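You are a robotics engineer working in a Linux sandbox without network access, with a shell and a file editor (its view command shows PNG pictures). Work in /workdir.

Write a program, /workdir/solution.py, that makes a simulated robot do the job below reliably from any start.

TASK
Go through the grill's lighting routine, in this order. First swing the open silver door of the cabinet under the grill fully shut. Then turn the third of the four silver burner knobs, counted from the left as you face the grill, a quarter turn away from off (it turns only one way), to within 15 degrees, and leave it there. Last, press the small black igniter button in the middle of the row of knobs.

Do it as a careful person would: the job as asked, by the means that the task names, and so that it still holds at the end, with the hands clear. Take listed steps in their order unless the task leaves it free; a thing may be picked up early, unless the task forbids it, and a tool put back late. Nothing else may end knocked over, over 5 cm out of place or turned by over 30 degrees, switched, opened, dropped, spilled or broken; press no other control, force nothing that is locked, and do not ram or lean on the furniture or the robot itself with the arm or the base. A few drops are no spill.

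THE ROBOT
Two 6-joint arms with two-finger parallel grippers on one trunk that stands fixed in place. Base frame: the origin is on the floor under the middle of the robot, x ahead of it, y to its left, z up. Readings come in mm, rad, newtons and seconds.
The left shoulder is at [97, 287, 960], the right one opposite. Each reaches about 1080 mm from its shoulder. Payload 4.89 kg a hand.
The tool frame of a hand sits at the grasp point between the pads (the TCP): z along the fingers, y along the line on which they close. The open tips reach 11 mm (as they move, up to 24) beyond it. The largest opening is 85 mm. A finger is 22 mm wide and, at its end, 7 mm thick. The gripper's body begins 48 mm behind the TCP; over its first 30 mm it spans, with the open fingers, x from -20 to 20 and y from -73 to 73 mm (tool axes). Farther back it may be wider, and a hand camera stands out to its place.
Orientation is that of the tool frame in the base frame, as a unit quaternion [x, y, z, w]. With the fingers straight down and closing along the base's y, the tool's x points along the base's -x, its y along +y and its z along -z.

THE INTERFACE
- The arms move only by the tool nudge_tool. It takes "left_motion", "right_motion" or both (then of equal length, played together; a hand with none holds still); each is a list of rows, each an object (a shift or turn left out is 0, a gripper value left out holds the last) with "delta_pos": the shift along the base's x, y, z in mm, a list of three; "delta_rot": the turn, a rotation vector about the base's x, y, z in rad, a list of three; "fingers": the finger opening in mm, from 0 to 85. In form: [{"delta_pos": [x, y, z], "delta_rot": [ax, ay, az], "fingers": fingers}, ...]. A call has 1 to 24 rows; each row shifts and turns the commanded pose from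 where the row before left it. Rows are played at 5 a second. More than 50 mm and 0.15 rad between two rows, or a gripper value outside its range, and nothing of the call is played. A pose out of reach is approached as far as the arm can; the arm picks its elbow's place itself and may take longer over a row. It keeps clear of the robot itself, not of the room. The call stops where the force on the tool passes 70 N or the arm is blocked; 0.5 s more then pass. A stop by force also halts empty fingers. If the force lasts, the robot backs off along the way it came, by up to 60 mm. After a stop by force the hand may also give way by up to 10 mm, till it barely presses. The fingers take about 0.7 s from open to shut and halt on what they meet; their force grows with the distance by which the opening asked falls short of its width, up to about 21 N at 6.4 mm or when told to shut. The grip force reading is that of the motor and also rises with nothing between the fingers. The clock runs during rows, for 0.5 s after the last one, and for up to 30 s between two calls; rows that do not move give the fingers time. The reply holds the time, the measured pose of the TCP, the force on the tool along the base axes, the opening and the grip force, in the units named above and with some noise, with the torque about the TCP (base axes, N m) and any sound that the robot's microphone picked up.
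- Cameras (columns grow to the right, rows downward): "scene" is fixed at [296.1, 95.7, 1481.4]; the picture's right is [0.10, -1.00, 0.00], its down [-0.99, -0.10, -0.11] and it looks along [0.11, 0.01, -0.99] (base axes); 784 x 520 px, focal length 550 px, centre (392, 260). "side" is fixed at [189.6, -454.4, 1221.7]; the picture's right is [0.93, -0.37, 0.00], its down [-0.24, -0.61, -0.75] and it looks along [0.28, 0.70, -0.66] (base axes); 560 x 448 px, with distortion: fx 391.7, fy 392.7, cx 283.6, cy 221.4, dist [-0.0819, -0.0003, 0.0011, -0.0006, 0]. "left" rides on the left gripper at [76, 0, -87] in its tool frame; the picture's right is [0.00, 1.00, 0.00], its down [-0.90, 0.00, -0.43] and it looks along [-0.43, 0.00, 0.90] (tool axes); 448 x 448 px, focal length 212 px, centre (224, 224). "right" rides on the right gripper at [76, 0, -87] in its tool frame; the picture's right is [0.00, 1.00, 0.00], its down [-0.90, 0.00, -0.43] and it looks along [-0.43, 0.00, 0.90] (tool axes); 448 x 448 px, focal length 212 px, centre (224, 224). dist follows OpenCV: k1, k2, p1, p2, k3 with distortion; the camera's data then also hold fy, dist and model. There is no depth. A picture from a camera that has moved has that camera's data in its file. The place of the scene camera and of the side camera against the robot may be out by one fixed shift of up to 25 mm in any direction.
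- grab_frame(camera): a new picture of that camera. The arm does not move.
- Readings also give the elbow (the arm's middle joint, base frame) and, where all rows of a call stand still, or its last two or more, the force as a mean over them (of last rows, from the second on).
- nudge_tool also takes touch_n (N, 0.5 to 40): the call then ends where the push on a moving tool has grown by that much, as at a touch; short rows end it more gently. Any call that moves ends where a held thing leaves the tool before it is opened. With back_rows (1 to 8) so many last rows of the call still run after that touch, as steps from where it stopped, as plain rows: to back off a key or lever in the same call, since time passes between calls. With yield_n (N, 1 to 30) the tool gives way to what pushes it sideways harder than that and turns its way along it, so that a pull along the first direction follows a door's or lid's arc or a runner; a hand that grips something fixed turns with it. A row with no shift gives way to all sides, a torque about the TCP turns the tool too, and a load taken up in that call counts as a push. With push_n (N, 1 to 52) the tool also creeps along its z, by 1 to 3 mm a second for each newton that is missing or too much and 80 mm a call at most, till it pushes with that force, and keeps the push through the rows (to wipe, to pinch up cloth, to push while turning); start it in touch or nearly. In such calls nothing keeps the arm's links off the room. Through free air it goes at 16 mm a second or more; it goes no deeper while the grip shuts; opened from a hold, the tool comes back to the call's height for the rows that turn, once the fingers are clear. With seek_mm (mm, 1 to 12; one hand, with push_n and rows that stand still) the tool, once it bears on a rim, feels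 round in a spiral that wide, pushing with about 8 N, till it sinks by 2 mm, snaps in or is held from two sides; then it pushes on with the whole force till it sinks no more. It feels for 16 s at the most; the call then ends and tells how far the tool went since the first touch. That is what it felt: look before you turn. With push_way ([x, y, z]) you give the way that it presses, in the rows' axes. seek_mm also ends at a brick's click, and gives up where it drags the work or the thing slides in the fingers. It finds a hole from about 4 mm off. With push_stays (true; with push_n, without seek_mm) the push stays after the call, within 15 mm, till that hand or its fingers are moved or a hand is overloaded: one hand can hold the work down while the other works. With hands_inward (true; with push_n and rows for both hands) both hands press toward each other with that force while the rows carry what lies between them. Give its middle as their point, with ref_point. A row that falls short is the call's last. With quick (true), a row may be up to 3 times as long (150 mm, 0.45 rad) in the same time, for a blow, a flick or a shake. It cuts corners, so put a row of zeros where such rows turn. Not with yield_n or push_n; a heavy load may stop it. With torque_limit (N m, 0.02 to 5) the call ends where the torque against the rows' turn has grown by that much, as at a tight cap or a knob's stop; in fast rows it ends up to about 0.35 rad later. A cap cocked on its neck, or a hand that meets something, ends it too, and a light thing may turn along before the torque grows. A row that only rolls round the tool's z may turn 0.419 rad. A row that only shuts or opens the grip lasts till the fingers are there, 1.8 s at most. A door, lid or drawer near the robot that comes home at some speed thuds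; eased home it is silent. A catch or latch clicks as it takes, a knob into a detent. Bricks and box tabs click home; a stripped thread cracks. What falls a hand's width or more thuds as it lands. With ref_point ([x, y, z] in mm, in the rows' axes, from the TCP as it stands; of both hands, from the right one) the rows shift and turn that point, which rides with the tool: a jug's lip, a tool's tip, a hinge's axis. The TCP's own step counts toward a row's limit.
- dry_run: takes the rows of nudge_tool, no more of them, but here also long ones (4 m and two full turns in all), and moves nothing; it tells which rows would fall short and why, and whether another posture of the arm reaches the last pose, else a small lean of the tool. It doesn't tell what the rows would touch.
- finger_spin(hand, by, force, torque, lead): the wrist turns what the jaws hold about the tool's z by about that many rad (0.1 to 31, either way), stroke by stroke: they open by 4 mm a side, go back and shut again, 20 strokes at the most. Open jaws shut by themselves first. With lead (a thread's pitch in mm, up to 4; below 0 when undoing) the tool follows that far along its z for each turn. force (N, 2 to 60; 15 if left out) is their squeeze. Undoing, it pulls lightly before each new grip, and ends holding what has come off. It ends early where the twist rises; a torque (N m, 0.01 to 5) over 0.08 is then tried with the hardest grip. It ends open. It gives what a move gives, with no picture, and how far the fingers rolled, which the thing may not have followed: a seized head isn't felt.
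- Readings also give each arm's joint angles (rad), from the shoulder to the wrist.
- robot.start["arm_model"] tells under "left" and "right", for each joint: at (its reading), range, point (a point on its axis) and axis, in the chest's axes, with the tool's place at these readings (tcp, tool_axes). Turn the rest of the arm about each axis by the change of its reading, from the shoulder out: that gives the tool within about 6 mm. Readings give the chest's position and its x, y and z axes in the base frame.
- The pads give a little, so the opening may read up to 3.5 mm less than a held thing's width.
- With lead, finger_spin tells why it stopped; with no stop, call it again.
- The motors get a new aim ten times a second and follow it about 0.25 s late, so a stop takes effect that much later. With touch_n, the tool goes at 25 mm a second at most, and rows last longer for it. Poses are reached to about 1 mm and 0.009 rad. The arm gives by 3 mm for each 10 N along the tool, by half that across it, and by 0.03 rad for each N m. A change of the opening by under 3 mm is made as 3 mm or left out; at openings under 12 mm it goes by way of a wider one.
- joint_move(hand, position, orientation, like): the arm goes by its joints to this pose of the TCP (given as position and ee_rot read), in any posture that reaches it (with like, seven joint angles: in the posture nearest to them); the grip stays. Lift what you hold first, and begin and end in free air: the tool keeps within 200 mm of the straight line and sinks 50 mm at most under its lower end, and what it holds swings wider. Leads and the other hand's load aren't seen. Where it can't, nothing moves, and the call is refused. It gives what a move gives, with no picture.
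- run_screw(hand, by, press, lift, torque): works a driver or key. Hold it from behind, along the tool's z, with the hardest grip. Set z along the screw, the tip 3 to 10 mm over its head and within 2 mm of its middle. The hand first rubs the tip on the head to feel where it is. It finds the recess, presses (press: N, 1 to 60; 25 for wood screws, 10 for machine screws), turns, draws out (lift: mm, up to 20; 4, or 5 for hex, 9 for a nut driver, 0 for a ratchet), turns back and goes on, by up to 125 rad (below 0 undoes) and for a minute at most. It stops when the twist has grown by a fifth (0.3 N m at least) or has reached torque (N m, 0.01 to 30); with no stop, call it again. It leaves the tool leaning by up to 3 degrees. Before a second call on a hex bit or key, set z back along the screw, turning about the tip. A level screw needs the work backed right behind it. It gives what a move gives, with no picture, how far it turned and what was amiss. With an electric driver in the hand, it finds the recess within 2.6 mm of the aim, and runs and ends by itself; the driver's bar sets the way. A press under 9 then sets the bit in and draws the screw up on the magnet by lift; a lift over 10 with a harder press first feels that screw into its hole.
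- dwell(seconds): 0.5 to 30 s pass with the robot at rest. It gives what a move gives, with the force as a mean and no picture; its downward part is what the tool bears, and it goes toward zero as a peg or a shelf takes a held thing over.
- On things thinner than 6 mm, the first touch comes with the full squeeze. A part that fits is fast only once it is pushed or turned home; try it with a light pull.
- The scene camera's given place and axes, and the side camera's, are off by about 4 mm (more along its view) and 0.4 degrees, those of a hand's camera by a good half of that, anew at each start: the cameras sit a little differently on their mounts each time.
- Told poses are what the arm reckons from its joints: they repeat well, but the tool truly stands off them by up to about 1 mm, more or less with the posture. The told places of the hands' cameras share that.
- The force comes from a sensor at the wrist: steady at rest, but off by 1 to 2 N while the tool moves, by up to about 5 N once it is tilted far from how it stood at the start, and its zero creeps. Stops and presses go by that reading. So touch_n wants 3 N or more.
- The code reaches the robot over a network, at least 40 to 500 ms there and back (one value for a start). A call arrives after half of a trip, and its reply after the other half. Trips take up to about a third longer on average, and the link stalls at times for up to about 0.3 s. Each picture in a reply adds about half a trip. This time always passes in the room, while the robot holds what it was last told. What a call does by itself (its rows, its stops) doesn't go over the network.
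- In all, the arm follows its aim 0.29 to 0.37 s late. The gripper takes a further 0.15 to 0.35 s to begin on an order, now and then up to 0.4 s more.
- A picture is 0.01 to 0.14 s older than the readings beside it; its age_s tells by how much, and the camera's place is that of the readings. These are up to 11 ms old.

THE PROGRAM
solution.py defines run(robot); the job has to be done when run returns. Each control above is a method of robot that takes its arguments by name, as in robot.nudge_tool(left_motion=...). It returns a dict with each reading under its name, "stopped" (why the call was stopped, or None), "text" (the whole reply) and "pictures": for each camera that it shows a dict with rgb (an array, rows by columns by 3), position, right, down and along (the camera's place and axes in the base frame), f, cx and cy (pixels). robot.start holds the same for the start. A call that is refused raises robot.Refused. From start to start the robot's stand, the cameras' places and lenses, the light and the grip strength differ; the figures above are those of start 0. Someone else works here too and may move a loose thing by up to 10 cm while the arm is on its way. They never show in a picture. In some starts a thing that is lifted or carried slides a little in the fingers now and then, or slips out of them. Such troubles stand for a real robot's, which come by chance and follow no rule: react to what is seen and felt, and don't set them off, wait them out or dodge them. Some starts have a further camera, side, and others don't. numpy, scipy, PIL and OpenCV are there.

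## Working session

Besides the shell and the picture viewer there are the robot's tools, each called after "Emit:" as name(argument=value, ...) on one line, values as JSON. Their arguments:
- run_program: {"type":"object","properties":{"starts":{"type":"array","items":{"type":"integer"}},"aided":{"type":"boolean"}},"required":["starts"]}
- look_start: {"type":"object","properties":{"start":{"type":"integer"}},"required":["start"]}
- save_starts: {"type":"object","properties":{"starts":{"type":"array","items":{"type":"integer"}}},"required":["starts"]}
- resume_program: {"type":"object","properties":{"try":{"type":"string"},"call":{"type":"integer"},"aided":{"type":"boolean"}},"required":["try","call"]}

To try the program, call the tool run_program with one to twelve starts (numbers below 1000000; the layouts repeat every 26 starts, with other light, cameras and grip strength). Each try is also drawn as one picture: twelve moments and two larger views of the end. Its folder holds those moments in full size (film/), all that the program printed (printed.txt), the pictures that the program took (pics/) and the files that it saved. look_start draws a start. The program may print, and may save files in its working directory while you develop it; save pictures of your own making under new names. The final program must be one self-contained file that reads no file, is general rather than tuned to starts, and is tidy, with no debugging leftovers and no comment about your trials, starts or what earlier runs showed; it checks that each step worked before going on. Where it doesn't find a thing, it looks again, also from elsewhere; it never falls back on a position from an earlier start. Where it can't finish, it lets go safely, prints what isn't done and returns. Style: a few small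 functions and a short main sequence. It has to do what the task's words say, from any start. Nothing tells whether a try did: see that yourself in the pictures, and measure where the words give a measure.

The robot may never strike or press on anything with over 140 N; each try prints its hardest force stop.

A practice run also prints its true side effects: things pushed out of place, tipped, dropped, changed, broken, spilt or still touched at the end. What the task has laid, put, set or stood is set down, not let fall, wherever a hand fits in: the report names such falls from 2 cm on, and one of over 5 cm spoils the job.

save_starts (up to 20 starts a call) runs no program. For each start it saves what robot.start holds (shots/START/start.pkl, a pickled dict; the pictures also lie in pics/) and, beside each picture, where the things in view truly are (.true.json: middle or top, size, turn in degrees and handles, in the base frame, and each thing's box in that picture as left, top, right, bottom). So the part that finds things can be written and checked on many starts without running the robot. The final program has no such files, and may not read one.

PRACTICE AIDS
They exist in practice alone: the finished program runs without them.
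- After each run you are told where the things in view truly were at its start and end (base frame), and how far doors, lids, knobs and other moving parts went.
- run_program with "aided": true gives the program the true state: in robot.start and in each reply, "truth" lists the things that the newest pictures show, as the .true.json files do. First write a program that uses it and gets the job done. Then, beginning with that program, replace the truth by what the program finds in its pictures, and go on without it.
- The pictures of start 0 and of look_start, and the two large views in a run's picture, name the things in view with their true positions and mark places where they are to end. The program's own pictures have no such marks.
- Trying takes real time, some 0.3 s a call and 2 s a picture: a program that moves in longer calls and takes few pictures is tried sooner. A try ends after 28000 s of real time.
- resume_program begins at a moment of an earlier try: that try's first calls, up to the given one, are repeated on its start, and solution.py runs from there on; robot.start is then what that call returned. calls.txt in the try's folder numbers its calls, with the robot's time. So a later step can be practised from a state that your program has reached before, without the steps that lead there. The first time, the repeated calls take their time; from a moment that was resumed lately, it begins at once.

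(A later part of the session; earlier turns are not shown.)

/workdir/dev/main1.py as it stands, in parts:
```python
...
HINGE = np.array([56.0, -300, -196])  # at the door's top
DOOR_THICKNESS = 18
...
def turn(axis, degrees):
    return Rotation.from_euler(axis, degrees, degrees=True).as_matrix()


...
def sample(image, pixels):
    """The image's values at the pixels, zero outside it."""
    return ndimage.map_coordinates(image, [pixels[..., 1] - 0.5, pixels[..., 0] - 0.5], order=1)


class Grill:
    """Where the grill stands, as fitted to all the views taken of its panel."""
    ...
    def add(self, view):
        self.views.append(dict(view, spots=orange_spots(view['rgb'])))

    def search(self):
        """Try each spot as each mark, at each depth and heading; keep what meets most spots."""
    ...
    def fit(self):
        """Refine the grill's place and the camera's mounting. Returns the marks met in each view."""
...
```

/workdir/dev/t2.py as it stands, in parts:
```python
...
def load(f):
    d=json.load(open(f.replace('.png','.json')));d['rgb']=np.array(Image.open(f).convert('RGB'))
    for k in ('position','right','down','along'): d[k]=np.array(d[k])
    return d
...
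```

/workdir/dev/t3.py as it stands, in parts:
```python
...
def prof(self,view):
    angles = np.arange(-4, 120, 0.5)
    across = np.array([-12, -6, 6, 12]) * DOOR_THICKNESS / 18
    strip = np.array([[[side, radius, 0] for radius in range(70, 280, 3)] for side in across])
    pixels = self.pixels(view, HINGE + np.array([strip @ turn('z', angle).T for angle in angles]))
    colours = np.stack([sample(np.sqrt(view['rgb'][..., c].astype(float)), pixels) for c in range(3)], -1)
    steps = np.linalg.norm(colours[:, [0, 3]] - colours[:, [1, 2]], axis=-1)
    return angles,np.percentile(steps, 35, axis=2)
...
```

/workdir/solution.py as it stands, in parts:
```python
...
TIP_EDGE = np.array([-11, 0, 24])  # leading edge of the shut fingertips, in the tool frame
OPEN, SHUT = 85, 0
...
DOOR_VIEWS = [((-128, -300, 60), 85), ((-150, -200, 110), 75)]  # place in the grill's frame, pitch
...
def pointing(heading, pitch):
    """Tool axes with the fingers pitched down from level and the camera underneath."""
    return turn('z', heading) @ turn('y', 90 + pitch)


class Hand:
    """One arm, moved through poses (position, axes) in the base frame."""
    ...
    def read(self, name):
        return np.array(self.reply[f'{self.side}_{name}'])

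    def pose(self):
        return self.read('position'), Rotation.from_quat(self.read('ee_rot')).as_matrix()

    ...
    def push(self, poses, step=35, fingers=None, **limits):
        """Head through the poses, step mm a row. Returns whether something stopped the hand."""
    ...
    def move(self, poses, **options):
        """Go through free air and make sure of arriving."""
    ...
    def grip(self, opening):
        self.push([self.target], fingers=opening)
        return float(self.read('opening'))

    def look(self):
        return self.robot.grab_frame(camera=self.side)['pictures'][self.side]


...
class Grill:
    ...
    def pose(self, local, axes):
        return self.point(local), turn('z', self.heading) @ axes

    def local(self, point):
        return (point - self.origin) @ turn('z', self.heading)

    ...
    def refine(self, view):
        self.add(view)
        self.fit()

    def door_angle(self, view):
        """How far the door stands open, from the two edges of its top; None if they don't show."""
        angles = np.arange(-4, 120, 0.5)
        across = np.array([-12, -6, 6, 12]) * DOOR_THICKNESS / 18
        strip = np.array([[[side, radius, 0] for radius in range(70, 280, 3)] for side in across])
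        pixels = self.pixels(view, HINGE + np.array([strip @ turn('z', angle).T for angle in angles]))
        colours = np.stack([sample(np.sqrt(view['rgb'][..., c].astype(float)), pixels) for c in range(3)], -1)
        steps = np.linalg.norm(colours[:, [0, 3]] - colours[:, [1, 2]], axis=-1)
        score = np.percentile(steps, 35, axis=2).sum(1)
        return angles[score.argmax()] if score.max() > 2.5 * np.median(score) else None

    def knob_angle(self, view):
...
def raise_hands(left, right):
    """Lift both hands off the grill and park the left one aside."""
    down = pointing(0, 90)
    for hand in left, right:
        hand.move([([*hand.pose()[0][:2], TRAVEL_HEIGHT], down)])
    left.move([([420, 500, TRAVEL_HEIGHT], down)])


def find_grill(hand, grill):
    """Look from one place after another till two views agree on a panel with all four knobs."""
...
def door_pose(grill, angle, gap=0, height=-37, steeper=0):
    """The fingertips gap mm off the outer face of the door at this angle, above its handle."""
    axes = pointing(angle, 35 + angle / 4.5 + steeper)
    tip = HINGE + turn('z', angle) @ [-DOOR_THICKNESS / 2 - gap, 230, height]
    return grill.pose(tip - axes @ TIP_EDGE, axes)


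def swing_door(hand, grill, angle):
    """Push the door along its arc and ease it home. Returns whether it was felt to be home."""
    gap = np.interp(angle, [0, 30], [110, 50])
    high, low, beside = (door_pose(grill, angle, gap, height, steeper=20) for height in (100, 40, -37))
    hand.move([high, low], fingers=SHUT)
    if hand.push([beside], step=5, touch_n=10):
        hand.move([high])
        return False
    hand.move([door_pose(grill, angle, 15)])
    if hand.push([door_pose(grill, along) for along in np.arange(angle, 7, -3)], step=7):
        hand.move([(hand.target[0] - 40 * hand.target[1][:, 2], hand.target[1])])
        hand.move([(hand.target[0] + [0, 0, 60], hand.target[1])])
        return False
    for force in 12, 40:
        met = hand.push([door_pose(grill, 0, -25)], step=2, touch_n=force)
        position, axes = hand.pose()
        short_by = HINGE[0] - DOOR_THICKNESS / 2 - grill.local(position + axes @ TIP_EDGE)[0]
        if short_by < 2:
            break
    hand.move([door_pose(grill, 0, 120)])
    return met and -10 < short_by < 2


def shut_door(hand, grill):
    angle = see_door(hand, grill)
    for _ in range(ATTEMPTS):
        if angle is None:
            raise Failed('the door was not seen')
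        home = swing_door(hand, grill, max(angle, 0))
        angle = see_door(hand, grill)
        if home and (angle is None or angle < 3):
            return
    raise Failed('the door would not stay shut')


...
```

View /workdir/dev/m0.png

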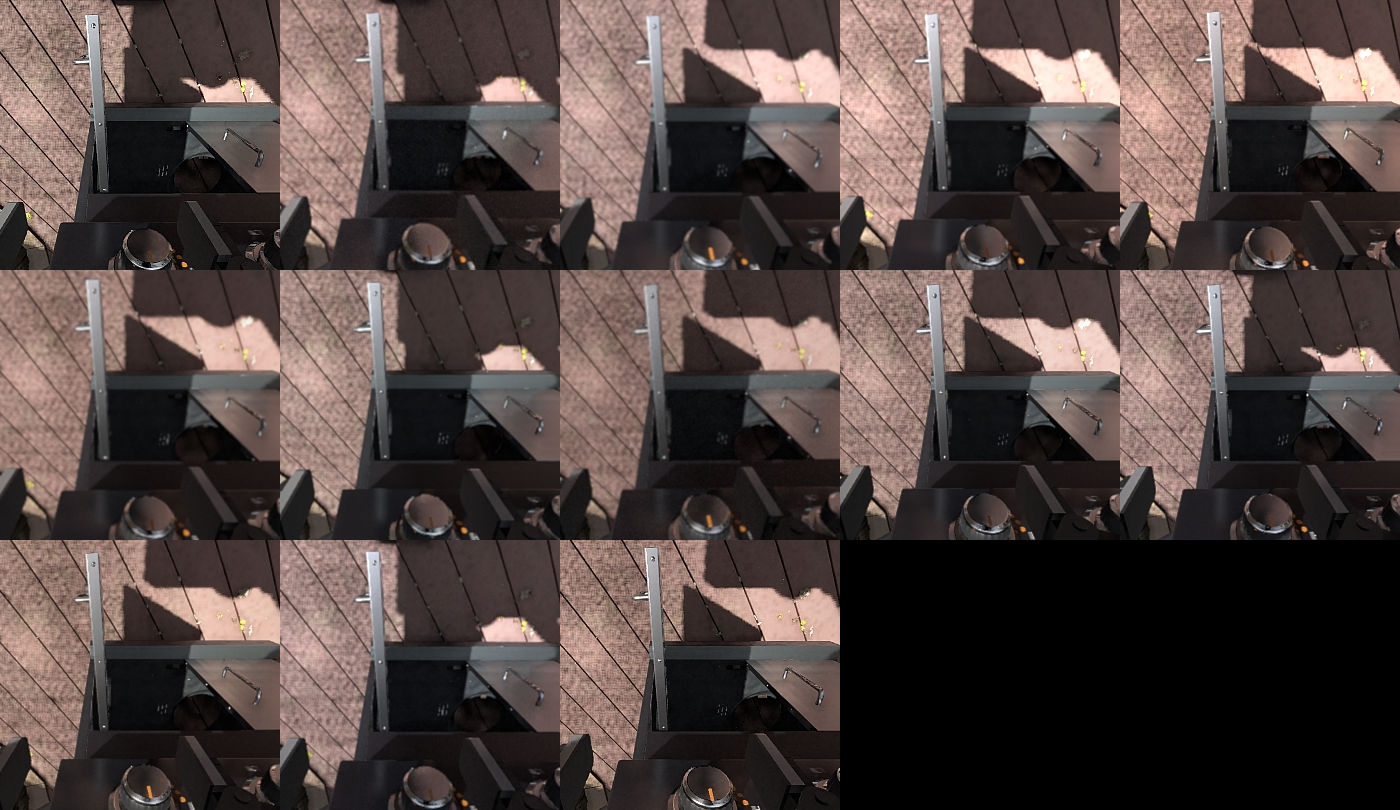

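```bash
cd /workdir/dev && cat > t4.py <<'EOF'
from t3 import *
def allsets():
    for r in sorted(glob.glob('/workdir/runs/00[78]_*')):
        S={t:p for t,p,_ in pickle.load(open(r+'/shots.pkl','rb'))}
        yield r,[S['s1'],S['s2'],S['door']],{'open':S['door'],'end':S['end'],'s2open':S['s2']}
    for r in sorted(glob.glob('/workdir/runs/*')):
        if int(r.split('/')[-1][:3])>=9:
            fs=sorted(glob.glob(r+'/pics/*_right.png'))[1:]
            if len(fs)>=10:
                V=[load(f) for f in fs];yield r,V[:3],{'open':V[2],'shut':V[3],'end':V[-1]}
if __name__=='__main__':
  for r,V,T in allsets():
    g=Grill();g.add(V[0]);g.add(V[1]);g.search();g.fit();g.refine(V[2])
    print(r.split('/')[-1])
    for t,v in T.items():
        if t=='s2open':continue
        a,s2=prof(g,v);s=s2.min(1)
        pk=[i for i in np.argsort(-s) if s[i]==s[max(0,i-8):i+9].max()][:3]
        print('    ',t,'med %.2f'%np.median(s),[(float(a[i]),*np.round(s2[i],1).tolist()) for i in pk])
EOF
python t4.py
```

```text
007_start3
     open med 0.30 [(93.0, 4.4, 3.6), (100.5, 1.1, 1.5), (108.5, 1.0, 1.2)]
     end med 0.09 [(1.5, 0.5, 0.3), (118.0, 0.2, 0.2), (11.5, 0.1, 0.2)]
008_start0
     open med 0.36 [(93.0, 2.8, 3.0), (100.5, 0.9, 1.0), (6.5, 0.9, 1.2)]
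     end med 0.13 [(2.0, 0.3, 0.5), (9.5, 0.2, 0.3), (44.0, 0.2, 0.2)]
008_start1
     open med 0.30 [(93.5, 2.2, 2.6), (103.5, 0.8, 1.0), (99.0, 0.9, 0.8)]
     end med 0.07 [(0.5, 1.0, 0.3), (117.0, 0.1, 0.2), (108.5, 0.1, 0.2)]
008_start10
     open med 0.25 [(93.0, 3.0, 3.1), (100.5, 0.9, 1.1), (109.5, 1.1, 0.9)]
     end med 0.06 [(1.0, 0.3, 0.2), (118.0, 0.1, 0.1), (67.5, 0.1, 0.1)]
008_start14
     open med 0.27 [(93.5, 2.7, 3.3), (101.0, 1.0, 1.3), (109.5, 0.9, 0.9)]
     end med 0.07 [(1.5, 0.3, 0.2), (116.0, 0.2, 0.1), (41.0, 0.1, 0.1)]
008_start2
     open med 0.20 [(93.0, 2.1, 2.9), (100.5, 0.8, 0.9), (107.0, 0.7, 1.0)]
     end med 0.05 [(2.0, 0.2, 0.4), (34.5, 0.1, 0.1), (47.0, 0.1, 0.1)]
008_start4
     open med 0.19 [(93.0, 2.8, 2.0), (102.0, 0.9, 1.2), (110.5, 1.0, 0.9)]
     end med 0.06 [(2.0, 0.3, 0.5), (116.0, 0.1, 0.1), (39.5, 0.1, 0.1)]
008_start5
     open med 0.36 [(93.0, 2.5, 2.2), (103.0, 0.9, 0.8), (115.5, 1.0, 0.7)]
     end med 0.11 [(-0.5, 4.6, 0.4), (66.5, 0.2, 0.2), (8.0, 0.2, 0.2)]
008_start6
     open med 0.23 [(93.0, 3.4, 2.5), (100.5, 1.1, 1.2), (117.5, 0.9, 0.9)]
     end med 0.06 [(111.5, 0.2, 0.3), (1.5, 0.3, 0.2), (47.5, 0.1, 0.1)]
008_start7
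     open med 0.23 [(93.5, 2.3, 3.1), (104.5, 1.0, 1.3), (111.0, 0.9, 0.9)]
     end med 0.07 [(114.5, 0.2, 0.2), (2.0, 0.2, 0.2), (119.5, 0.2, 0.2)]
008_start9
     open med 0.25 [(93.5, 2.5, 3.3), (109.5, 0.9, 1.1), (101.0, 0.9, 0.9)]
     end med 0.08 [(114.5, 0.2, 0.2), (-2.0, 2.2, 0.2), (119.0, 0.2, 0.1)]
009_start104
     open med 0.28 [(93.0, 3.8, 3.4), (100.5, 1.1, 1.2), (110.0, 0.9, 0.8)]
     shut med 0.14 [(106.5, 0.8, 0.8), (112.5, 0.9, 0.8), (102.0, 0.8, 0.7)]
     end med 0.08 [(1.5, 0.3, 0.3), (-3.5, 0.4, 0.2), (38.5, 0.1, 0.2)]
009_start105
     open med 0.33 [(93.5, 3.2, 3.5), (103.0, 1.4, 1.8), (116.0, 1.2, 1.1)]
     shut med 0.16 [(117.0, 1.3, 1.1), (109.5, 1.1, 1.2), (92.5, 0.8, 0.3)]
     end med 0.09 [(1.5, 0.2, 0.3), (116.5, 0.2, 0.3), (34.0, 0.1, 0.1)]
```

```bash
cd /workdir && cp solution.py dev/main2.py && cat >> solution.py <<'EOF'


def run(robot):
    import pickle
    left, hand, grill = Hand(robot, 'left'), Hand(robot, 'right'), Grill()
    def true_angle():
        tr = hand.reply['truth']; tr = tr['things'] if isinstance(tr, dict) else tr
        return [t['now'] for t in tr if t['name'] == 'right cabinet door'][0]
    raise_hands(left, hand)
    find_grill(hand, grill)
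    shots = []
    for stop in 65, 40, 22, 12, 6, -1, None:
        for place, pitch in DOOR_VIEWS[::-1]:
            hand.move([grill.pose(place, pointing(0, pitch))], fingers=OPEN)
            view = hand.look()
            hand.grip(OPEN)
            angle = true_angle()
            shots.append((angle, pitch, view))
            pickle.dump((grill.views[:2], shots), open('doors.pkl', 'wb'))
        grill.refine(view)
        if stop is None:
            break
        if stop < 0:
            print(angle, 'home', swing_door(hand, grill, angle))
            continue
        gap = np.interp(angle, [0, 30], [110, 50])
        high, low, beside = (door_pose(grill, angle, gap, height, steeper=20) for height in (100, 40, -37))
        hand.move([high, low], fingers=SHUT)
        met = hand.push([beside], step=5, touch_n=10)
        hand.move([door_pose(grill, angle, 15)])
        a0 = true_angle()
        met2 = hand.push([door_pose(grill, along) for along in np.arange(angle, stop + 1, -1.5)], step=7)
        hand.move([door_pose(grill, stop, gap), door_pose(grill, stop, gap, 100, 20)])
        print(angle, met, a0, met2, true_angle())
EOF
```

```text
(no output)
```

Emit:
run_program(starts=[3,8,13], aided=true)

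```text
start 3: the program crashed; ended at 32 s after 18 calls; force stops 0; side effects: none; picture: runs/011_start3/film.png
truly, at the start (base frame, mm): right cabinet door middle [472.0, -106.0, 338.0], turned to 93.2 degrees (shut 0.0, open 115.0); third burner knob middle [527.0, 92.0, 748.0], turned to 0.0 degrees (shut 0.0, open 180.0); igniter button middle [534.0, 200.0, 748.0], slid to -0.0 (shut 0.0, open 5.0); battery cover middle [567.0, -184.0, 813.0], turned to -0.0 degrees (shut 0.0, open 100.0); fourth burner knob middle [527.0, -58.0, 748.0], turned to 0.0 degrees (shut 0.0, open 180.0); left cooking grate middle [850.0, 371.0, 889.0], turned -90.0 degrees; second burner knob middle [527.0, 308.0, 748.0], turned to 0.0 degrees (shut 0.0, open 180.0); first burner knob middle [527.0, 458.0, 748.0], turned to 0.0 degrees (shut 0.0, open 180.0); flame tent middle [850.0, 308.0, 816.0], turned -90.0 degrees; flame tent middle [850.0, 458.0, 816.0], turned -90.0 degrees; flame tent middle [850.0, -58.0, 816.0], turned -90.0 degrees; right cooking grate middle [850.0, 29.0, 889.0], turned -90.0 degrees; flame tent middle [850.0, 92.0, 816.0], turned -90.0 degrees; cast iron griddle middle [870.0, -330.0, 902.0], turned 0.0 degrees; wire brush middle [668.0, 820.0, 880.0], turned -88.0 degrees; used drip pan middle [850.0, 200.0, 624.0], turned -90.0 degrees
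truly, at the end (base frame, mm): right cabinet door middle [483.0, -46.0, 338.0], turned to 66.9 degrees (shut 0.0, open 115.0); third burner knob middle [527.0, 92.0, 748.0], turned to 0.0 degrees (shut 0.0, open 180.0); igniter button middle [534.0, 200.0, 748.0], slid to -0.0 (shut 0.0, open 5.0); fourth burner knob middle [527.0, -58.0, 748.0], turned to 0.0 degrees (shut 0.0, open 180.0); first burner knob middle [527.0, 458.0, 748.0], turned to 0.0 degrees (shut 0.0, open 180.0); battery cover middle [567.0, -184.0, 813.0], turned to -0.0 degrees (shut 0.0, open 100.0); second burner knob middle [527.0, 308.0, 748.0], turned to 0.0 degrees (shut 0.0, open 180.0); wire brush middle [668.0, 820.0, 880.0], turned -88.0 degrees; steel grill tongs middle [506.0, 885.0, 875.0], turned -90.0 degrees
truly, parts that move: right cabinet door turns from 0 (shut) to 115 (open) degrees: 93.2 at the start, 66.9 to 93.2 on the way, 66.9 at the end; third burner knob turns from 0 (shut) to 180 (open) degrees: 0 at the start, 0 to 0 on the way, 0 at the end; igniter button slides from 0 (shut) to 5 (open) mm: -0 at the start, -0 to -0 on the way, -0 at the end; battery cover turns from 0 (shut) to 100 (open) degrees: -0 at the start, -0 to -0 on the way, -0 at the end; fourth burner knob turns from 0 (shut) to 180 (open) degrees: 0 at the start, 0 to 0 on the way, 0 at the end; second burner knob turns from 0 (shut) to 180 (open) degrees: 0 at the start, 0 to 0 on the way, 0 at the end; first burner knob turns from 0 (shut) to 180 (open) degrees: 0 at the start, 0 to 0 on the way, 0 at the end
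Traceback (most recent call last):
  File "solution.py", line 435, in run
    hand.move([door_pose(grill, stop, gap), door_pose(grill, stop, gap, 100, 20)])
    ~~~~~~~~~^^^^^^^^^^^^^^^^^^^^^^^^^^^^^^^^^^^^^^^^^^^^^^^^^^^^^^^^^^^^^^^^^^^^^
  File "solution.py", line 95, in move
    raise Failed(f'the {self.side} hand fell short of {np.round(poses[-1][0])}')
<run_path>.Failed: the right hand fell short of [368. -75. 673.]

start 8: the program ran to its end; ended at 138 s after 81 calls; force stops 0; side effects: none; picture: runs/011_start8/film.png
truly, at the start (base frame, mm): right cabinet door middle [472.0, -56.0, 338.0], turned to 93.2 degrees (shut 0.0, open 115.0); third burner knob middle [527.0, 142.0, 748.0], turned to 0.0 degrees (shut 0.0, open 180.0); igniter button middle [534.0, 250.0, 748.0], slid to -0.0 (shut 0.0, open 5.0); battery cover middle [567.0, -134.0, 813.0], turned to -0.0 degrees (shut 0.0, open 100.0); fourth burner knob middle [527.0, -8.0, 748.0], turned to 0.0 degrees (shut 0.0, open 180.0); first burner knob middle [527.0, 508.0, 748.0], turned to 0.0 degrees (shut 0.0, open 180.0); second burner knob middle [527.0, 358.0, 748.0], turned to 0.0 degrees (shut 0.0, open 180.0); flame tent middle [850.0, -8.0, 816.0], turned -90.0 degrees; left cooking grate middle [850.0, 421.0, 889.0], turned -90.0 degrees; right cooking grate middle [850.0, 79.0, 889.0], turned -90.0 degrees; flame tent middle [850.0, 508.0, 816.0], turned -90.0 degrees; flame tent middle [850.0, 358.0, 816.0], turned -90.0 degrees; wire brush middle [668.0, 870.0, 880.0], turned -88.0 degrees; flame tent middle [850.0, 142.0, 816.0], turned -90.0 degrees; cast iron griddle middle [870.0, -280.0, 902.0], turned 0.0 degrees; steel grill tongs middle [506.0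, 935.0, 875.0], turned -90.0 degrees
truly, at the end (base frame, mm): right cabinet door middle [609.0, 86.0, 338.0], turned to -0.0 degrees (shut 0.0, open 115.0); third burner knob middle [527.0, 142.0, 748.0], turned to 0.0 degrees (shut 0.0, open 180.0); igniter button middle [534.0, 250.0, 748.0], slid to -0.0 (shut 0.0, open 5.0); fourth burner knob middle [527.0, -8.0, 748.0], turned to 0.0 degrees (shut 0.0, open 180.0); battery cover middle [567.0, -134.0, 813.0], turned to -0.0 degrees (shut 0.0, open 100.0); first burner knob middle [527.0, 508.0, 748.0], turned to 0.0 degrees (shut 0.0, open 180.0); second burner knob middle [527.0, 358.0, 748.0], turned to 0.0 degrees (shut 0.0, open 180.0); flame tent middle [850.0, -8.0, 816.0], turned -90.0 degrees; wire brush middle [668.0, 870.0, 880.0], turned -88.0 degrees
truly, parts that move: right cabinet door turns from 0 (shut) to 115 (open) degrees: 93.2 at the start, -0 to 93.2 on the way, -0 at the end; third burner knob turns from 0 (shut) to 180 (open) degrees: 0 at the start, 0 to 0 on the way, 0 at the end; igniter button slides from 0 (shut) to 5 (open) mm: -0 at the start, -0 to -0 on the way, -0 at the end; battery cover turns from 0 (shut) to 100 (open) degrees: -0 at the start, -0 to -0 on the way, -0 at the end; fourth burner knob turns from 0 (shut) to 180 (open) degrees: 0 at the start, 0 to 0 on the way, 0 at the end; first burner knob turns from 0 (shut) to 180 (open) degrees: 0 at the start, 0 to 0 on the way, 0 at the end; second burner knob turns from 0 (shut) to 180 (open) degrees: 0 at the start, 0 to 0 on the way, 0 at the end; left cabinet door turns from 0 (shut) to 115 (open) degrees: 0 at the start, 0 to 0 on the way, 0 at the end
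93.2 False 93.2 False 67.3
67.3 False 67.3 False 42.9
42.9 False 42.9 False 24.4
24.4 False 24.4 False 14.4
14.4 False 14.4 False 8.7
8.7 home True

start 13: the program ran to its end; ended at 160 s after 81 calls; force stops 0; side effects: none; picture: runs/011_start13/film.png
truly, at the start (base frame, mm): right cabinet door middle [572.0, -156.0, 338.0], turned to 93.2 degrees (shut 0.0, open 115.0); third burner knob middle [627.0, 42.0, 748.0], turned to 0.0 degrees (shut 0.0, open 180.0); igniter button middle [634.0, 150.0, 748.0], slid to -0.0 (shut 0.0, open 5.0); battery cover middle [667.0, -234.0, 813.0], turned to -0.0 degrees (shut 0.0, open 100.0); fourth burner knob middle [627.0, -108.0, 748.0], turned to 0.0 degrees (shut 0.0, open 180.0); second burner knob middle [627.0, 258.0, 748.0], turned to 0.0 degrees (shut 0.0, open 180.0); first burner knob middle [627.0, 408.0, 748.0], turned to 0.0 degrees (shut 0.0, open 180.0); flame tent middle [950.0, -108.0, 816.0], turned -90.0 degrees; left cooking grate middle [950.0, 321.0, 889.0], turned -90.0 degrees; right cooking grate middle [950.0, -21.0, 889.0], turned -90.0 degrees; flame tent middle [950.0, 258.0, 816.0], turned -90.0 degrees; flame tent middle [950.0, 42.0, 816.0], turned -90.0 degrees; flame tent middle [950.0, 408.0, 816.0], turned -90.0 degrees
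truly, at the end (base frame, mm): right cabinet door middle [709.0, -14.0, 338.0], turned to -0.0 degrees (shut 0.0, open 115.0); third burner knob middle [627.0, 42.0, 748.0], turned to 0.0 degrees (shut 0.0, open 180.0); igniter button middle [634.0, 150.0, 748.0], slid to -0.0 (shut 0.0, open 5.0); fourth burner knob middle [627.0, -108.0, 748.0], turned to 0.0 degrees (shut 0.0, open 180.0); battery cover middle [667.0, -234.0, 813.0], turned to -0.0 degrees (shut 0.0, open 100.0); first burner knob middle [627.0, 408.0, 748.0], turned to 0.0 degrees (shut 0.0, open 180.0); second burner knob middle [627.0, 258.0, 748.0], turned to 0.0 degrees (shut 0.0, open 180.0); flame tent middle [950.0, -108.0, 816.0], turned -90.0 degrees
truly, parts that move: right cabinet door turns from 0 (shut) to 115 (open) degrees: 93.2 at the start, -0 to 93.2 on the way, -0 at the end; third burner knob turns from 0 (shut) to 180 (open) degrees: 0 at the start, 0 to 0 on the way, 0 at the end; igniter button slides from 0 (shut) to 5 (open) mm: -0 at the start, -0 to -0 on the way, -0 at the end; battery cover turns from 0 (shut) to 100 (open) degrees: -0 at the start, -0 to -0 on the way, -0 at the end; fourth burner knob turns from 0 (shut) to 180 (open) degrees: 0 at the start, 0 to 0 on the way, 0 at the end; second burner knob turns from 0 (shut) to 180 (open) degrees: 0 at the start, 0 to 0 on the way, 0 at the end; first burner knob turns from 0 (shut) to 180 (open) degrees: 0 at the start, 0 to 0 on the way, 0 at the end; left cabinet door turns from 0 (shut) to 115 (open) degrees: 0 at the start, 0 to 0 on the way, 0 at the end
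93.2 False 93.2 False 66.8
66.8 False 66.8 False 42.1
42.1 False 42.1 False 24.7
24.7 False 24.7 False 14.8
14.8 False 14.8 False 7.9
7.9 home True
```

```bash
cd /workdir && cp dev/main2.py solution.py && cd dev && cat > t5.py <<'EOF'
from t4 import *
ims=[]
for r in ('8','13'):
    V,shots=pickle.load(open(f'/workdir/runs/011_start{r}/doors.pkl','rb'))
    g=Grill();g.add(V[0]);g.add(V[1]);g.search();g.fit()
    for ang,pitch,v in shots:
        g.refine(v)
        a,s2=prof(g,v);s=s2.min(1)
        pk=[i for i in np.argsort(-s) if s[i]==s[max(0,i-8):i+9].max()][:3]
        print(r,ang,pitch,'med %.2f'%np.median(s),[(float(a[i]),*np.round(s2[i],1).tolist()) for i in pk],g.door_angle(v))
        if r=='8': ims.append(v['rgb'][50:320,130:410] if pitch==85 else v['rgb'][50:320,70:350])
ims=ims[1::2]+ims[0::2]
ims=ims[:7][1:6]+ims[7:][1:6]+[ims[6],ims[13],ims[7]]
while len(ims)%5: ims.append(ims[0]*0)
Image.fromarray(np.vstack([np.hstack(ims[i:i+5]) for i in range(0,len(ims),5)])).save('/workdir/dev/m0.png')
EOF
python t5.py
```

```text
8 93.2 75 med 0.29 [(92.5, 1.8, 10.6), (78.0, 1.5, 1.0), (118.0, 0.8, 0.9)] 92.5
8 93.2 85 med 0.22 [(93.5, 2.5, 3.5), (101.0, 1.0, 1.0), (110.0, 0.9, 0.9)] 93.5
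8 67.3 75 med 0.31 [(66.0, 2.5, 2.7), (77.0, 1.1, 1.2), (85.5, 1.2, 0.9)] 67.5
8 67.3 85 med 0.23 [(67.5, 6.0, 8.6), (96.5, 1.2, 0.9), (108.5, 0.9, 0.9)] 67.5
8 42.9 75 med 0.25 [(43.0, 5.5, 7.8), (82.5, 1.1, 1.1), (91.0, 1.0, 1.0)] 43.0
8 42.9 85 med 0.24 [(43.0, 6.1, 6.4), (107.5, 0.9, 1.0), (101.0, 0.9, 0.9)] 43.0
8 24.4 75 med 0.28 [(24.5, 5.8, 7.0), (88.0, 0.9, 0.8), (98.0, 0.9, 0.8)] 24.5
8 24.4 85 med 0.13 [(24.5, 2.5, 3.7), (102.0, 0.8, 0.9), (109.5, 1.1, 0.8)] 24.5
8 14.4 75 med 0.14 [(13.5, 2.4, 4.1), (93.5, 0.9, 1.1), (88.0, 0.9, 0.9)] 14.0
8 14.4 85 med 0.14 [(14.5, 2.7, 3.0), (101.5, 1.0, 1.0), (114.5, 0.9, 0.9)] 13.5
8 8.7 75 med 0.11 [(8.0, 2.1, 1.6), (92.5, 1.0, 1.0), (85.0, 0.9, 0.8)] 7.5
8 8.7 85 med 0.14 [(9.0, 2.0, 1.2), (109.5, 1.0, 1.0), (79.0, 0.2, 0.2)] 8.0
8 -0.0 75 med 0.11 [(90.5, 0.9, 1.0), (95.0, 0.8, 1.0), (100.5, 0.6, 0.7)] -0.5
8 -0.0 85 med 0.12 [(115.0, 0.9, 0.7), (106.0, 0.7, 0.8), (101.5, 0.8, 0.7)] -0.5
13 93.2 75 med 0.30 [(92.5, 2.0, 10.3), (72.0, 1.5, 1.1), (80.5, 1.0, 1.5)] 92.5
13 93.2 85 med 0.23 [(93.5, 2.5, 4.1), (100.0, 0.9, 1.0), (108.5, 0.8, 0.9)] 93.5
13 66.8 75 med 0.36 [(67.0, 2.5, 4.4), (77.0, 1.4, 1.4), (84.0, 1.0, 1.1)] 66.5
13 66.8 85 med 0.25 [(67.0, 5.8, 8.5), (101.0, 1.0, 1.1), (110.0, 0.8, 0.9)] 67.0
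13 42.1 75 med 0.25 [(42.0, 5.3, 7.1), (86.5, 1.1, 1.1), (96.0, 0.8, 0.9)] 42.0
13 42.1 85 med 0.26 [(42.5, 5.8, 5.8), (100.0, 0.9, 0.9), (111.0, 0.9, 0.9)] 42.5
13 24.7 75 med 0.31 [(25.0, 4.2, 5.2), (89.0, 0.9, 0.9), (81.5, 0.9, 0.8)] 24.5
13 24.7 85 med 0.16 [(24.0, 2.4, 2.6), (104.0, 0.9, 1.0), (114.0, 0.9, 0.8)] 24.5
13 14.8 75 med 0.16 [(14.0, 3.1, 3.9), (95.5, 1.1, 1.0), (88.5, 1.0, 0.9)] 15.0
13 14.8 85 med 0.13 [(14.5, 2.6, 3.8), (105.5, 0.8, 0.8), (111.5, 0.9, 0.8)] 13.5
13 7.9 75 med 0.12 [(3.5, 2.3, 1.4), (8.0, 1.3, 1.3), (95.5, 1.0, 1.2)] 6.5
13 7.9 85 med 0.13 [(8.0, 1.2, 1.5), (111.0, 0.9, 0.8), (34.0, 0.2, 0.2)] 7.0
13 -0.0 75 med 0.11 [(89.0, 0.8, 0.9), (95.5, 0.8, 0.9), (84.0, 1.1, 0.8)] -0.5
13 -0.0 85 med 0.14 [(106.5, 0.8, 0.9), (1.5, 0.2, 0.2), (31.0, 0.2, 0.2)] -0.5
```

View /workdir/dev/m0.png

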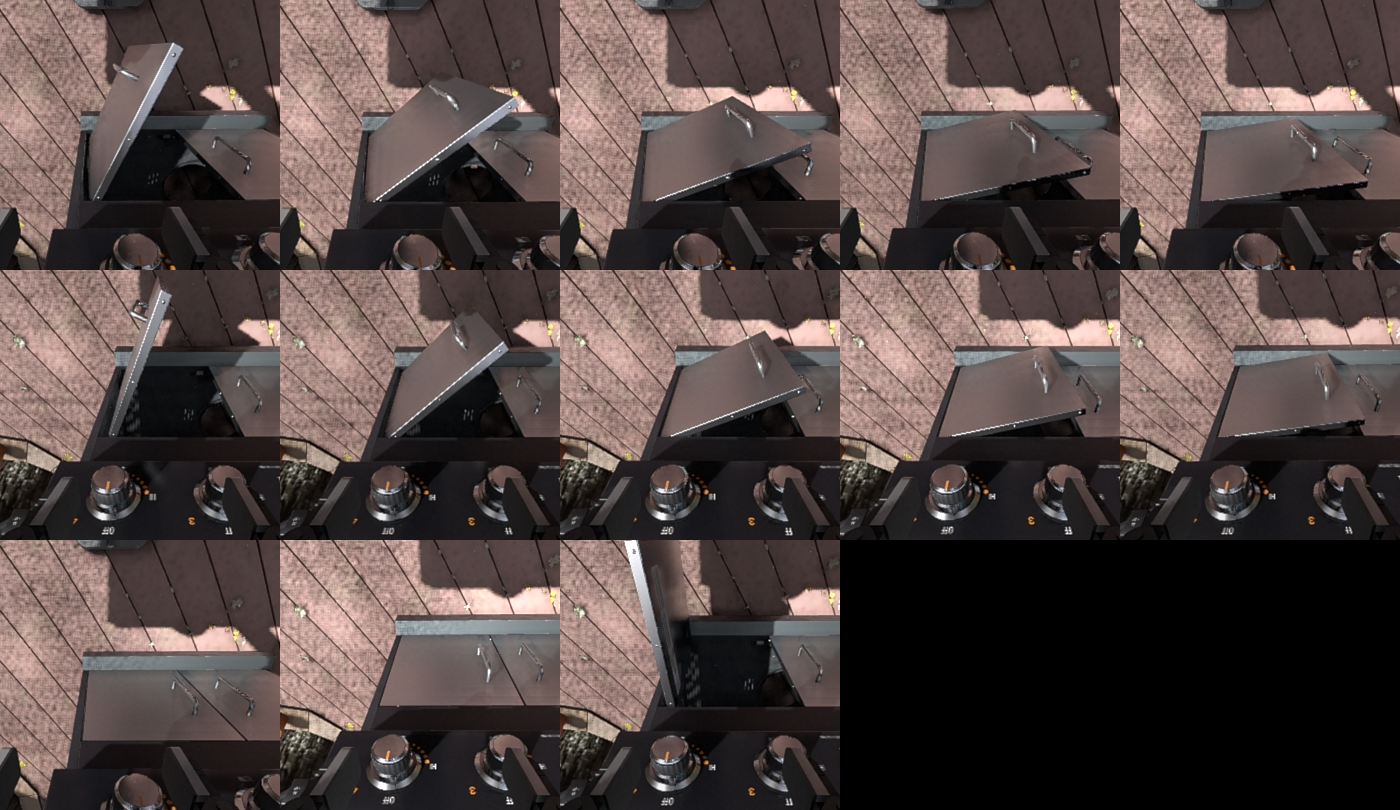

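```bash
cd /workdir/dev && cat > t6.py <<'EOF'
from t4 import *
rng=np.random.default_rng(0)
def prof2(self,view):
    angles = np.arange(-4, 120, 0.5)
    across = np.array([-12, -6, 6, 12]) * DOOR_THICKNESS / 18
    strip = np.array([[[side, radius, 0] for radius in range(70, 280, 3)] for side in across])
    pixels = self.pixels(view, HINGE + np.array([strip @ turn('z', angle).T for angle in angles]))
    colours = np.stack([sample(np.sqrt(view['rgb'][..., c].astype(float)), pixels) for c in range(3)], -1)
    steps = np.linalg.norm(colours[:, [0, 3]] - colours[:, [1, 2]], axis=-1)
    score=np.percentile(steps, 35, axis=2).sum(1)
    w=np.median(colours[:,0],axis=(1,2))
    return angles,{'old':score,'w':score*w,'wmin':score*np.minimum(w,np.median(w)),'wsq':score*np.sqrt(w)}
def perturb(v):
    x=v['rgb']/255.
    x=np.clip(x*rng.uniform(.6,1.4)*rng.uniform(.88,1.12,3),0,1)**rng.uniform(.8,1.25)
    x=cv2.GaussianBlur(x,(0,0),rng.uniform(.1,1.0))+rng.normal(0,rng.uniform(0,.015),x.shape)
    return dict(v,rgb=np.clip(x*255,0,255).astype(np.uint8))
cases=[]
for r,V,T in allsets():
    g=Grill();g.add(V[0]);g.add(V[1]);g.search();g.fit();g.refine(V[2])
    for t,v in T.items():
        if t!='s2open': cases.append((t,93.2 if t=='open' else 0,g,v))
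for r in ('8','13'):
    V,shots=pickle.load(open(f'/workdir/runs/011_start{r}/doors.pkl','rb'))
    g=Grill();g.add(V[0]);g.add(V[1]);g.search();g.fit();g.refine(shots[1][2])
    for ang,pitch,v in shots: cases.append(('part' if 0<ang<90 else 'open%d'%pitch if ang>0 else 'shut',ang,g,v))
res={}
for t,ang,g,v in cases:
    for k in range(9):
        a,S=prof2(g,perturb(v) if k else v)
        for n,s in S.items():
            near=abs(a-ang)<3
            res.setdefault((n,t,k>0),[]).append((s[near].max()/s[abs(a-ang)>6].max(),s.max()/np.median(s),abs(a[s.argmax()]-ang)))
for k in sorted(res):
    R=np.array(res[k]);print(k,len(R),'margin min %.2f med %.2f'%(R[:,0].min(),np.median(R[:,0])),'peak/med min %.1f'%R[:,1].min(),'err max %.1f'%R[:,2].max())
EOF
python t6.py
```

```text
('old', 'end', False) 15 margin min 3.51 med 6.97 peak/med min 18.6 err max 1.5
('old', 'end', True) 120 margin min 3.02 med 6.00 peak/med min 5.5 err max 1.5
('old', 'open', False) 15 margin min 1.05 med 1.20 peak/med min 5.4 err max 0.7
('old', 'open', True) 120 margin min 0.88 med 1.33 peak/med min 2.6 err max 93.7
('old', 'open75', False) 2 margin min 2.29 med 2.42 peak/med min 13.8 err max 0.7
('old', 'open75', True) 16 margin min 2.06 med 2.46 peak/med min 4.2 err max 0.7
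('old', 'open85', False) 2 margin min 1.18 med 1.41 peak/med min 10.2 err max 0.3
('old', 'open85', True) 16 margin min 1.15 med 1.34 peak/med min 3.2 err max 0.3
('old', 'part', False) 20 margin min 1.08 med 2.20 peak/med min 7.0 err max 1.2
('old', 'part', True) 160 margin min 1.03 med 2.10 peak/med min 3.7 err max 3.7
('old', 'shut', False) 8 margin min 0.64 med 3.42 peak/med min 9.5 err max 93.5
('old', 'shut', True) 64 margin min 0.61 med 3.38 peak/med min 3.8 err max 93.5
('w', 'end', False) 15 margin min 2.76 med 8.39 peak/med min 17.6 err max 1.0
('w', 'end', True) 120 margin min 2.14 med 6.57 peak/med min 4.9 err max 1.5
('w', 'open', False) 15 margin min 1.96 med 2.47 peak/med min 11.0 err max 0.7
('w', 'open', True) 120 margin min 1.81 med 2.52 peak/med min 4.9 err max 0.7
('w', 'open75', False) 2 margin min 7.13 med 7.13 peak/med min 34.7 err max 0.7
('w', 'open75', True) 16 margin min 5.06 med 6.43 peak/med min 10.6 err max 0.7
('w', 'open85', False) 2 margin min 2.61 med 2.76 peak/med min 23.0 err max 0.3
('w', 'open85', True) 16 margin min 2.39 med 2.70 peak/med min 6.5 err max 0.3
('w', 'part', False) 20 margin min 1.93 med 3.23 peak/med min 9.4 err max 1.4
('w', 'part', True) 160 margin min 1.87 med 3.28 peak/med min 5.5 err max 1.4
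('w', 'shut', False) 8 margin min 0.19 med 2.76 peak/med min 18.3 err max 93.5
('w', 'shut', True) 64 margin min 0.15 med 2.58 peak/med min 5.1 err max 93.5
('wmin', 'end', False) 15 margin min 3.28 med 8.39 peak/med min 18.0 err max 1.0
('wmin', 'end', True) 120 margin min 2.78 med 6.57 peak/med min 5.0 err max 1.5
('wmin', 'open', False) 15 margin min 1.81 med 2.29 peak/med min 6.9 err max 0.7
('wmin', 'open', True) 120 margin min 1.51 med 2.55 peak/med min 3.0 err max 0.7
('wmin', 'open75', False) 2 margin min 4.69 med 4.84 peak/med min 17.5 err max 0.7
('wmin', 'open75', True) 16 margin min 3.03 med 4.24 peak/med min 5.3 err max 0.7
('wmin', 'open85', False) 2 margin min 2.29 med 2.70 peak/med min 13.2 err max 0.3
('wmin', 'open85', True) 16 margin min 1.87 med 2.72 peak/med min 3.7 err max 0.3
('wmin', 'part', False) 20 margin min 2.13 med 3.67 peak/med min 7.9 err max 1.2
('wmin', 'part', True) 160 margin min 2.11 med 3.53 peak/med min 5.5 err max 1.4
('wmin', 'shut', False) 8 margin min 0.33 med 3.18 peak/med min 12.4 err max 93.5
('wmin', 'shut', True) 64 margin min 0.30 med 2.99 peak/med min 4.7 err max 93.5
('wsq', 'end', False) 15 margin min 3.11 med 7.39 peak/med min 18.1 err max 1.5
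('wsq', 'end', True) 120 margin min 2.58 med 6.23 peak/med min 5.2 err max 1.5
('wsq', 'open', False) 15 margin min 1.95 med 2.21 peak/med min 7.8 err max 0.7
('wsq', 'open', True) 120 margin min 1.55 med 2.47 peak/med min 3.5 err max 0.7
('wsq', 'open75', False) 2 margin min 4.96 med 5.25 peak/med min 23.0 err max 0.7
('wsq', 'open75', True) 16 margin min 3.92 med 5.02 peak/med min 6.9 err max 0.7
('wsq', 'open85', False) 2 margin min 2.28 med 2.65 peak/med min 15.2 err max 0.3
('wsq', 'open85', True) 16 margin min 1.96 med 2.59 peak/med min 4.2 err max 0.3
('wsq', 'part', False) 20 margin min 1.98 med 3.45 peak/med min 7.5 err max 1.2
('wsq', 'part', True) 160 margin min 1.77 med 3.13 peak/med min 4.7 err max 1.4
('wsq', 'shut', False) 8 margin min 0.35 med 3.09 peak/med min 14.0 err max 93.5
('wsq', 'shut', True) 64 margin min 0.31 med 2.94 peak/med min 5.2 err max 93.5
```

```bash
cd /workdir/dev && sed -i "s/if int(r.split('\/')\[-1\]\[:3\])>=9:/if int(r.split('\/')[-1][:3]) in [9]+list(range(12,999)):/" t3.py t4.py && python t6.py | grep "^('w',"
cd /workdir && python - <<'EOF'
s=open('solution.py').read()
s=s.replace('''        score = np.percentile(steps, 35, axis=2).sum(1)
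        return angles[score.argmax()] if score.max() > 2.5 * np.median(score) else None
''','''        outside = np.median(colours[:, 0], axis=(1, 2))  # the door's face is light, the open doorway dark
        score = np.percentile(steps, 35, axis=2).sum(1) * outside
        return angles[score.argmax()] if score.max() > 4 * np.median(score) else None
''')
s=s.replace("across = np.array([-12, -6, 6, 12]) * DOOR_THICKNESS / 18","across = np.array([-2, -1, 1, 2]) * DOOR_THICKNESS / 3")
a=s.index('def swing_door'); b=s.index('def shut_door')
s=s[:a]+'''def way_down(grill, angle):
    """Three poses from above the door at this angle to beside it, clear of the knobs."""
    gap = np.interp(angle, [0, 30], [110, 50])
    return [door_pose(grill, angle, gap, height, steeper=20) for height in (100, 40, -37)]


def ease_home(hand, grill):
    """Press the nearly shut door into its catch. Returns whether it was felt to be home."""
    for force in 12, 40:
        met = hand.push([door_pose(grill, 0, -25)], step=2, touch_n=force)
        position, axes = hand.pose()
        short_by = HINGE[0] - DOOR_THICKNESS / 2 - grill.local(position + axes @ TIP_EDGE)[0]
        if short_by < 2:
            return met and short_by > -10
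    return False


def swing_door(hand, grill, angle):
    """Push the door along its arc and come back up. Returns whether it was felt to be home."""
    high, low, beside = way_down(grill, angle)
    hand.move([high, low], fingers=SHUT)
    if hand.push([beside], step=5, touch_n=10):
        hand.move([high])
        return False
    arc = [door_pose(grill, along) for along in np.arange(angle, 7, -3)]
    home = not hand.push([door_pose(grill, angle, 15)] + arc, step=7) and ease_home(hand, grill)
    forward = hand.target[1][:, 2]
    hand.move(way_down(grill, np.degrees(np.arctan2(forward[1], forward[0])) - grill.heading)[::-1])
    return home


'''+s[b:]
open('solution.py','w').write(s)
EOF
sed -n 205,330p solution.py
```

```text
('w', 'end', False) 13 margin min 6.70 med 8.63 peak/med min 17.6 err max 1.0
('w', 'end', True) 104 margin min 3.45 med 6.86 peak/med min 6.9 err max 1.5
('w', 'open', False) 13 margin min 1.96 med 2.38 peak/med min 11.0 err max 0.3
('w', 'open', True) 104 margin min 1.81 med 2.47 peak/med min 4.9 err max 0.3
('w', 'open75', False) 2 margin min 7.13 med 7.13 peak/med min 34.7 err max 0.7
('w', 'open75', True) 16 margin min 5.55 med 6.16 peak/med min 14.3 err max 0.7
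('w', 'open85', False) 2 margin min 2.61 med 2.76 peak/med min 23.0 err max 0.3
('w', 'open85', True) 16 margin min 2.36 med 2.72 peak/med min 7.6 err max 0.3
('w', 'part', False) 20 margin min 1.93 med 3.23 peak/med min 9.4 err max 1.4
('w', 'part', True) 160 margin min 1.81 med 3.20 peak/med min 3.9 err max 1.4
('w', 'shut', False) 6 margin min 2.61 med 2.77 peak/med min 18.3 err max 0.5
('w', 'shut', True) 48 margin min 1.77 med 2.69 peak/med min 7.0 err max 0.5
        self.add(view)
        self.fit()

    def door_angle(self, view):
        """How far the door stands open, from the two edges of its top; None if they don't show."""
        angles = np.arange(-4, 120, 0.5)
        across = np.array([-2, -1, 1, 2]) * DOOR_THICKNESS / 3
        strip = np.array([[[side, radius, 0] for radius in range(70, 280, 3)] for side in across])
        pixels = self.pixels(view, HINGE + np.array([strip @ turn('z', angle).T for angle in angles]))
        colours = np.stack([sample(np.sqrt(view['rgb'][..., c].astype(float)), pixels) for c in range(3)], -1)
        steps = np.linalg.norm(colours[:, [0, 3]] - colours[:, [1, 2]], axis=-1)
        outside = np.median(colours[:, 0], axis=(1, 2))  # the door's face is light, the open doorway dark
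        score = np.percentile(steps, 35, axis=2).sum(1) * outside
        return angles[score.argmax()] if score.max() > 4 * np.median(score) else None

    def knob_angle(self, view):
        """How far the third knob is turned from off, by its pointer; None if that doesn't show."""
        angles = np.arange(-60, 240)
        line = np.array([[0, 0, radius] for radius in range(9, 18)])
        pixels = self.pixels(view, KNOB + np.array([line @ turn('x', -angle).T for angle in angles]))
        score = sample(orangeness(view['rgb']), pixels).mean(1)
        return np.average(angles, weights=score > score.max() / 2) if score.max() > 15 else None


def raise_hands(left, right):
    """Lift both hands off the grill and park the left one aside."""
    down = pointing(0, 90)
    for hand in left, right:
        hand.move([([*hand.pose()[0][:2], TRAVEL_HEIGHT], down)])
    left.move([([420, 500, TRAVEL_HEIGHT], down)])


def find_grill(hand, grill):
    """Look from one place after another till two views agree on a panel with all four knobs."""
    for place, heading, pitch in LOOKOUTS:
        hand.move([(place, pointing(heading, pitch))])
        grill.add(hand.look())
        if len(grill.views) > 1 and grill.search():
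            met = grill.fit()
            marks = np.unique(np.concatenate(met))
            knobs = np.unique(marks // len(ROUND_A_KNOB))
            if len(marks) >= 8 and len(knobs) == len(KNOBS) and sorted(map(len, met))[-2] >= 4:
                return
    raise Failed("the grill's panel was not found")


def see_door(hand, grill):
    """The door's angle as seen from above, or None."""
    for place, pitch in DOOR_VIEWS:
        hand.move([grill.pose(place, pointing(0, pitch))], fingers=OPEN)
        view = hand.look()
        grill.refine(view)
        angle = grill.door_angle(view)
        if angle is not None:
            return angle
    return None


def door_pose(grill, angle, gap=0, height=-37, steeper=0):
    """The fingertips gap mm off the outer face of the door at this angle, above its handle."""
    axes = pointing(angle, 35 + angle / 4.5 + steeper)
    tip = HINGE + turn('z', angle) @ [-DOOR_THICKNESS / 2 - gap, 230, height]
    return grill.pose(tip - axes @ TIP_EDGE, axes)


def way_down(grill, angle):
    """Three poses from above the door at this angle to beside it, clear of the knobs."""
    gap = np.interp(angle, [0, 30], [110, 50])
    return [door_pose(grill, angle, gap, height, steeper=20) for height in (100, 40, -37)]


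def ease_home(hand, grill):
    """Press the nearly shut door into its catch. Returns whether it was felt to be home."""
    for force in 12, 40:
        met = hand.push([door_pose(grill, 0, -25)], step=2, touch_n=force)
        position, axes = hand.pose()
        short_by = HINGE[0] - DOOR_THICKNESS / 2 - grill.local(position + axes @ TIP_EDGE)[0]
        if short_by < 2:
            return met and short_by > -10
    return False


def swing_door(hand, grill, angle):
    """Push the door along its arc and come back up. Returns whether it was felt to be home."""
    high, low, beside = way_down(grill, angle)
    hand.move([high, low], fingers=SHUT)
    if hand.push([beside], step=5, touch_n=10):
        hand.move([high])
        return False
    arc = [door_pose(grill, along) for along in np.arange(angle, 7, -3)]
    home = not hand.push([door_pose(grill, angle, 15)] + arc, step=7) and ease_home(hand, grill)
    forward = hand.target[1][:, 2]
    hand.move(way_down(grill, np.degrees(np.arctan2(forward[1], forward[0])) - grill.heading)[::-1])
    return home


def shut_door(hand, grill):
    angle = see_door(hand, grill)
    for _ in range(ATTEMPTS):
        if angle is None:
            raise Failed('the door was not seen')
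        home = swing_door(hand, grill, max(angle, 0))
        angle = see_door(hand, grill)
        if home and (angle is None or angle < 3):
            return
    raise Failed('the door would not stay shut')


def panel_pose(grill, y, depth=-STAND_OFF, roll=0):
    """The grasp point on the row of controls, depth mm past the knobs' faces."""
    return grill.pose([KNOB[0] + depth, y, 0], turn('x', roll) @ pointing(0, TILT))


def under_panel(grill, y):
    """The pose by which the wrist gets round the robot's stand, to and from the row of controls."""
    return grill.pose([KNOB[0] - STAND_OFF, y, -100], pointing(0, 50))


def see_knob(hand, grill):
    """The third knob's angle as seen from close by."""
    for roll in 0, 30, -30:
        hand.move([panel_pose(grill, KNOB[1], roll=roll)])
        angle = grill.knob_angle(hand.look())
        if angle is not None:
            return angle
    raise Failed("the third knob's pointer was not seen")
```

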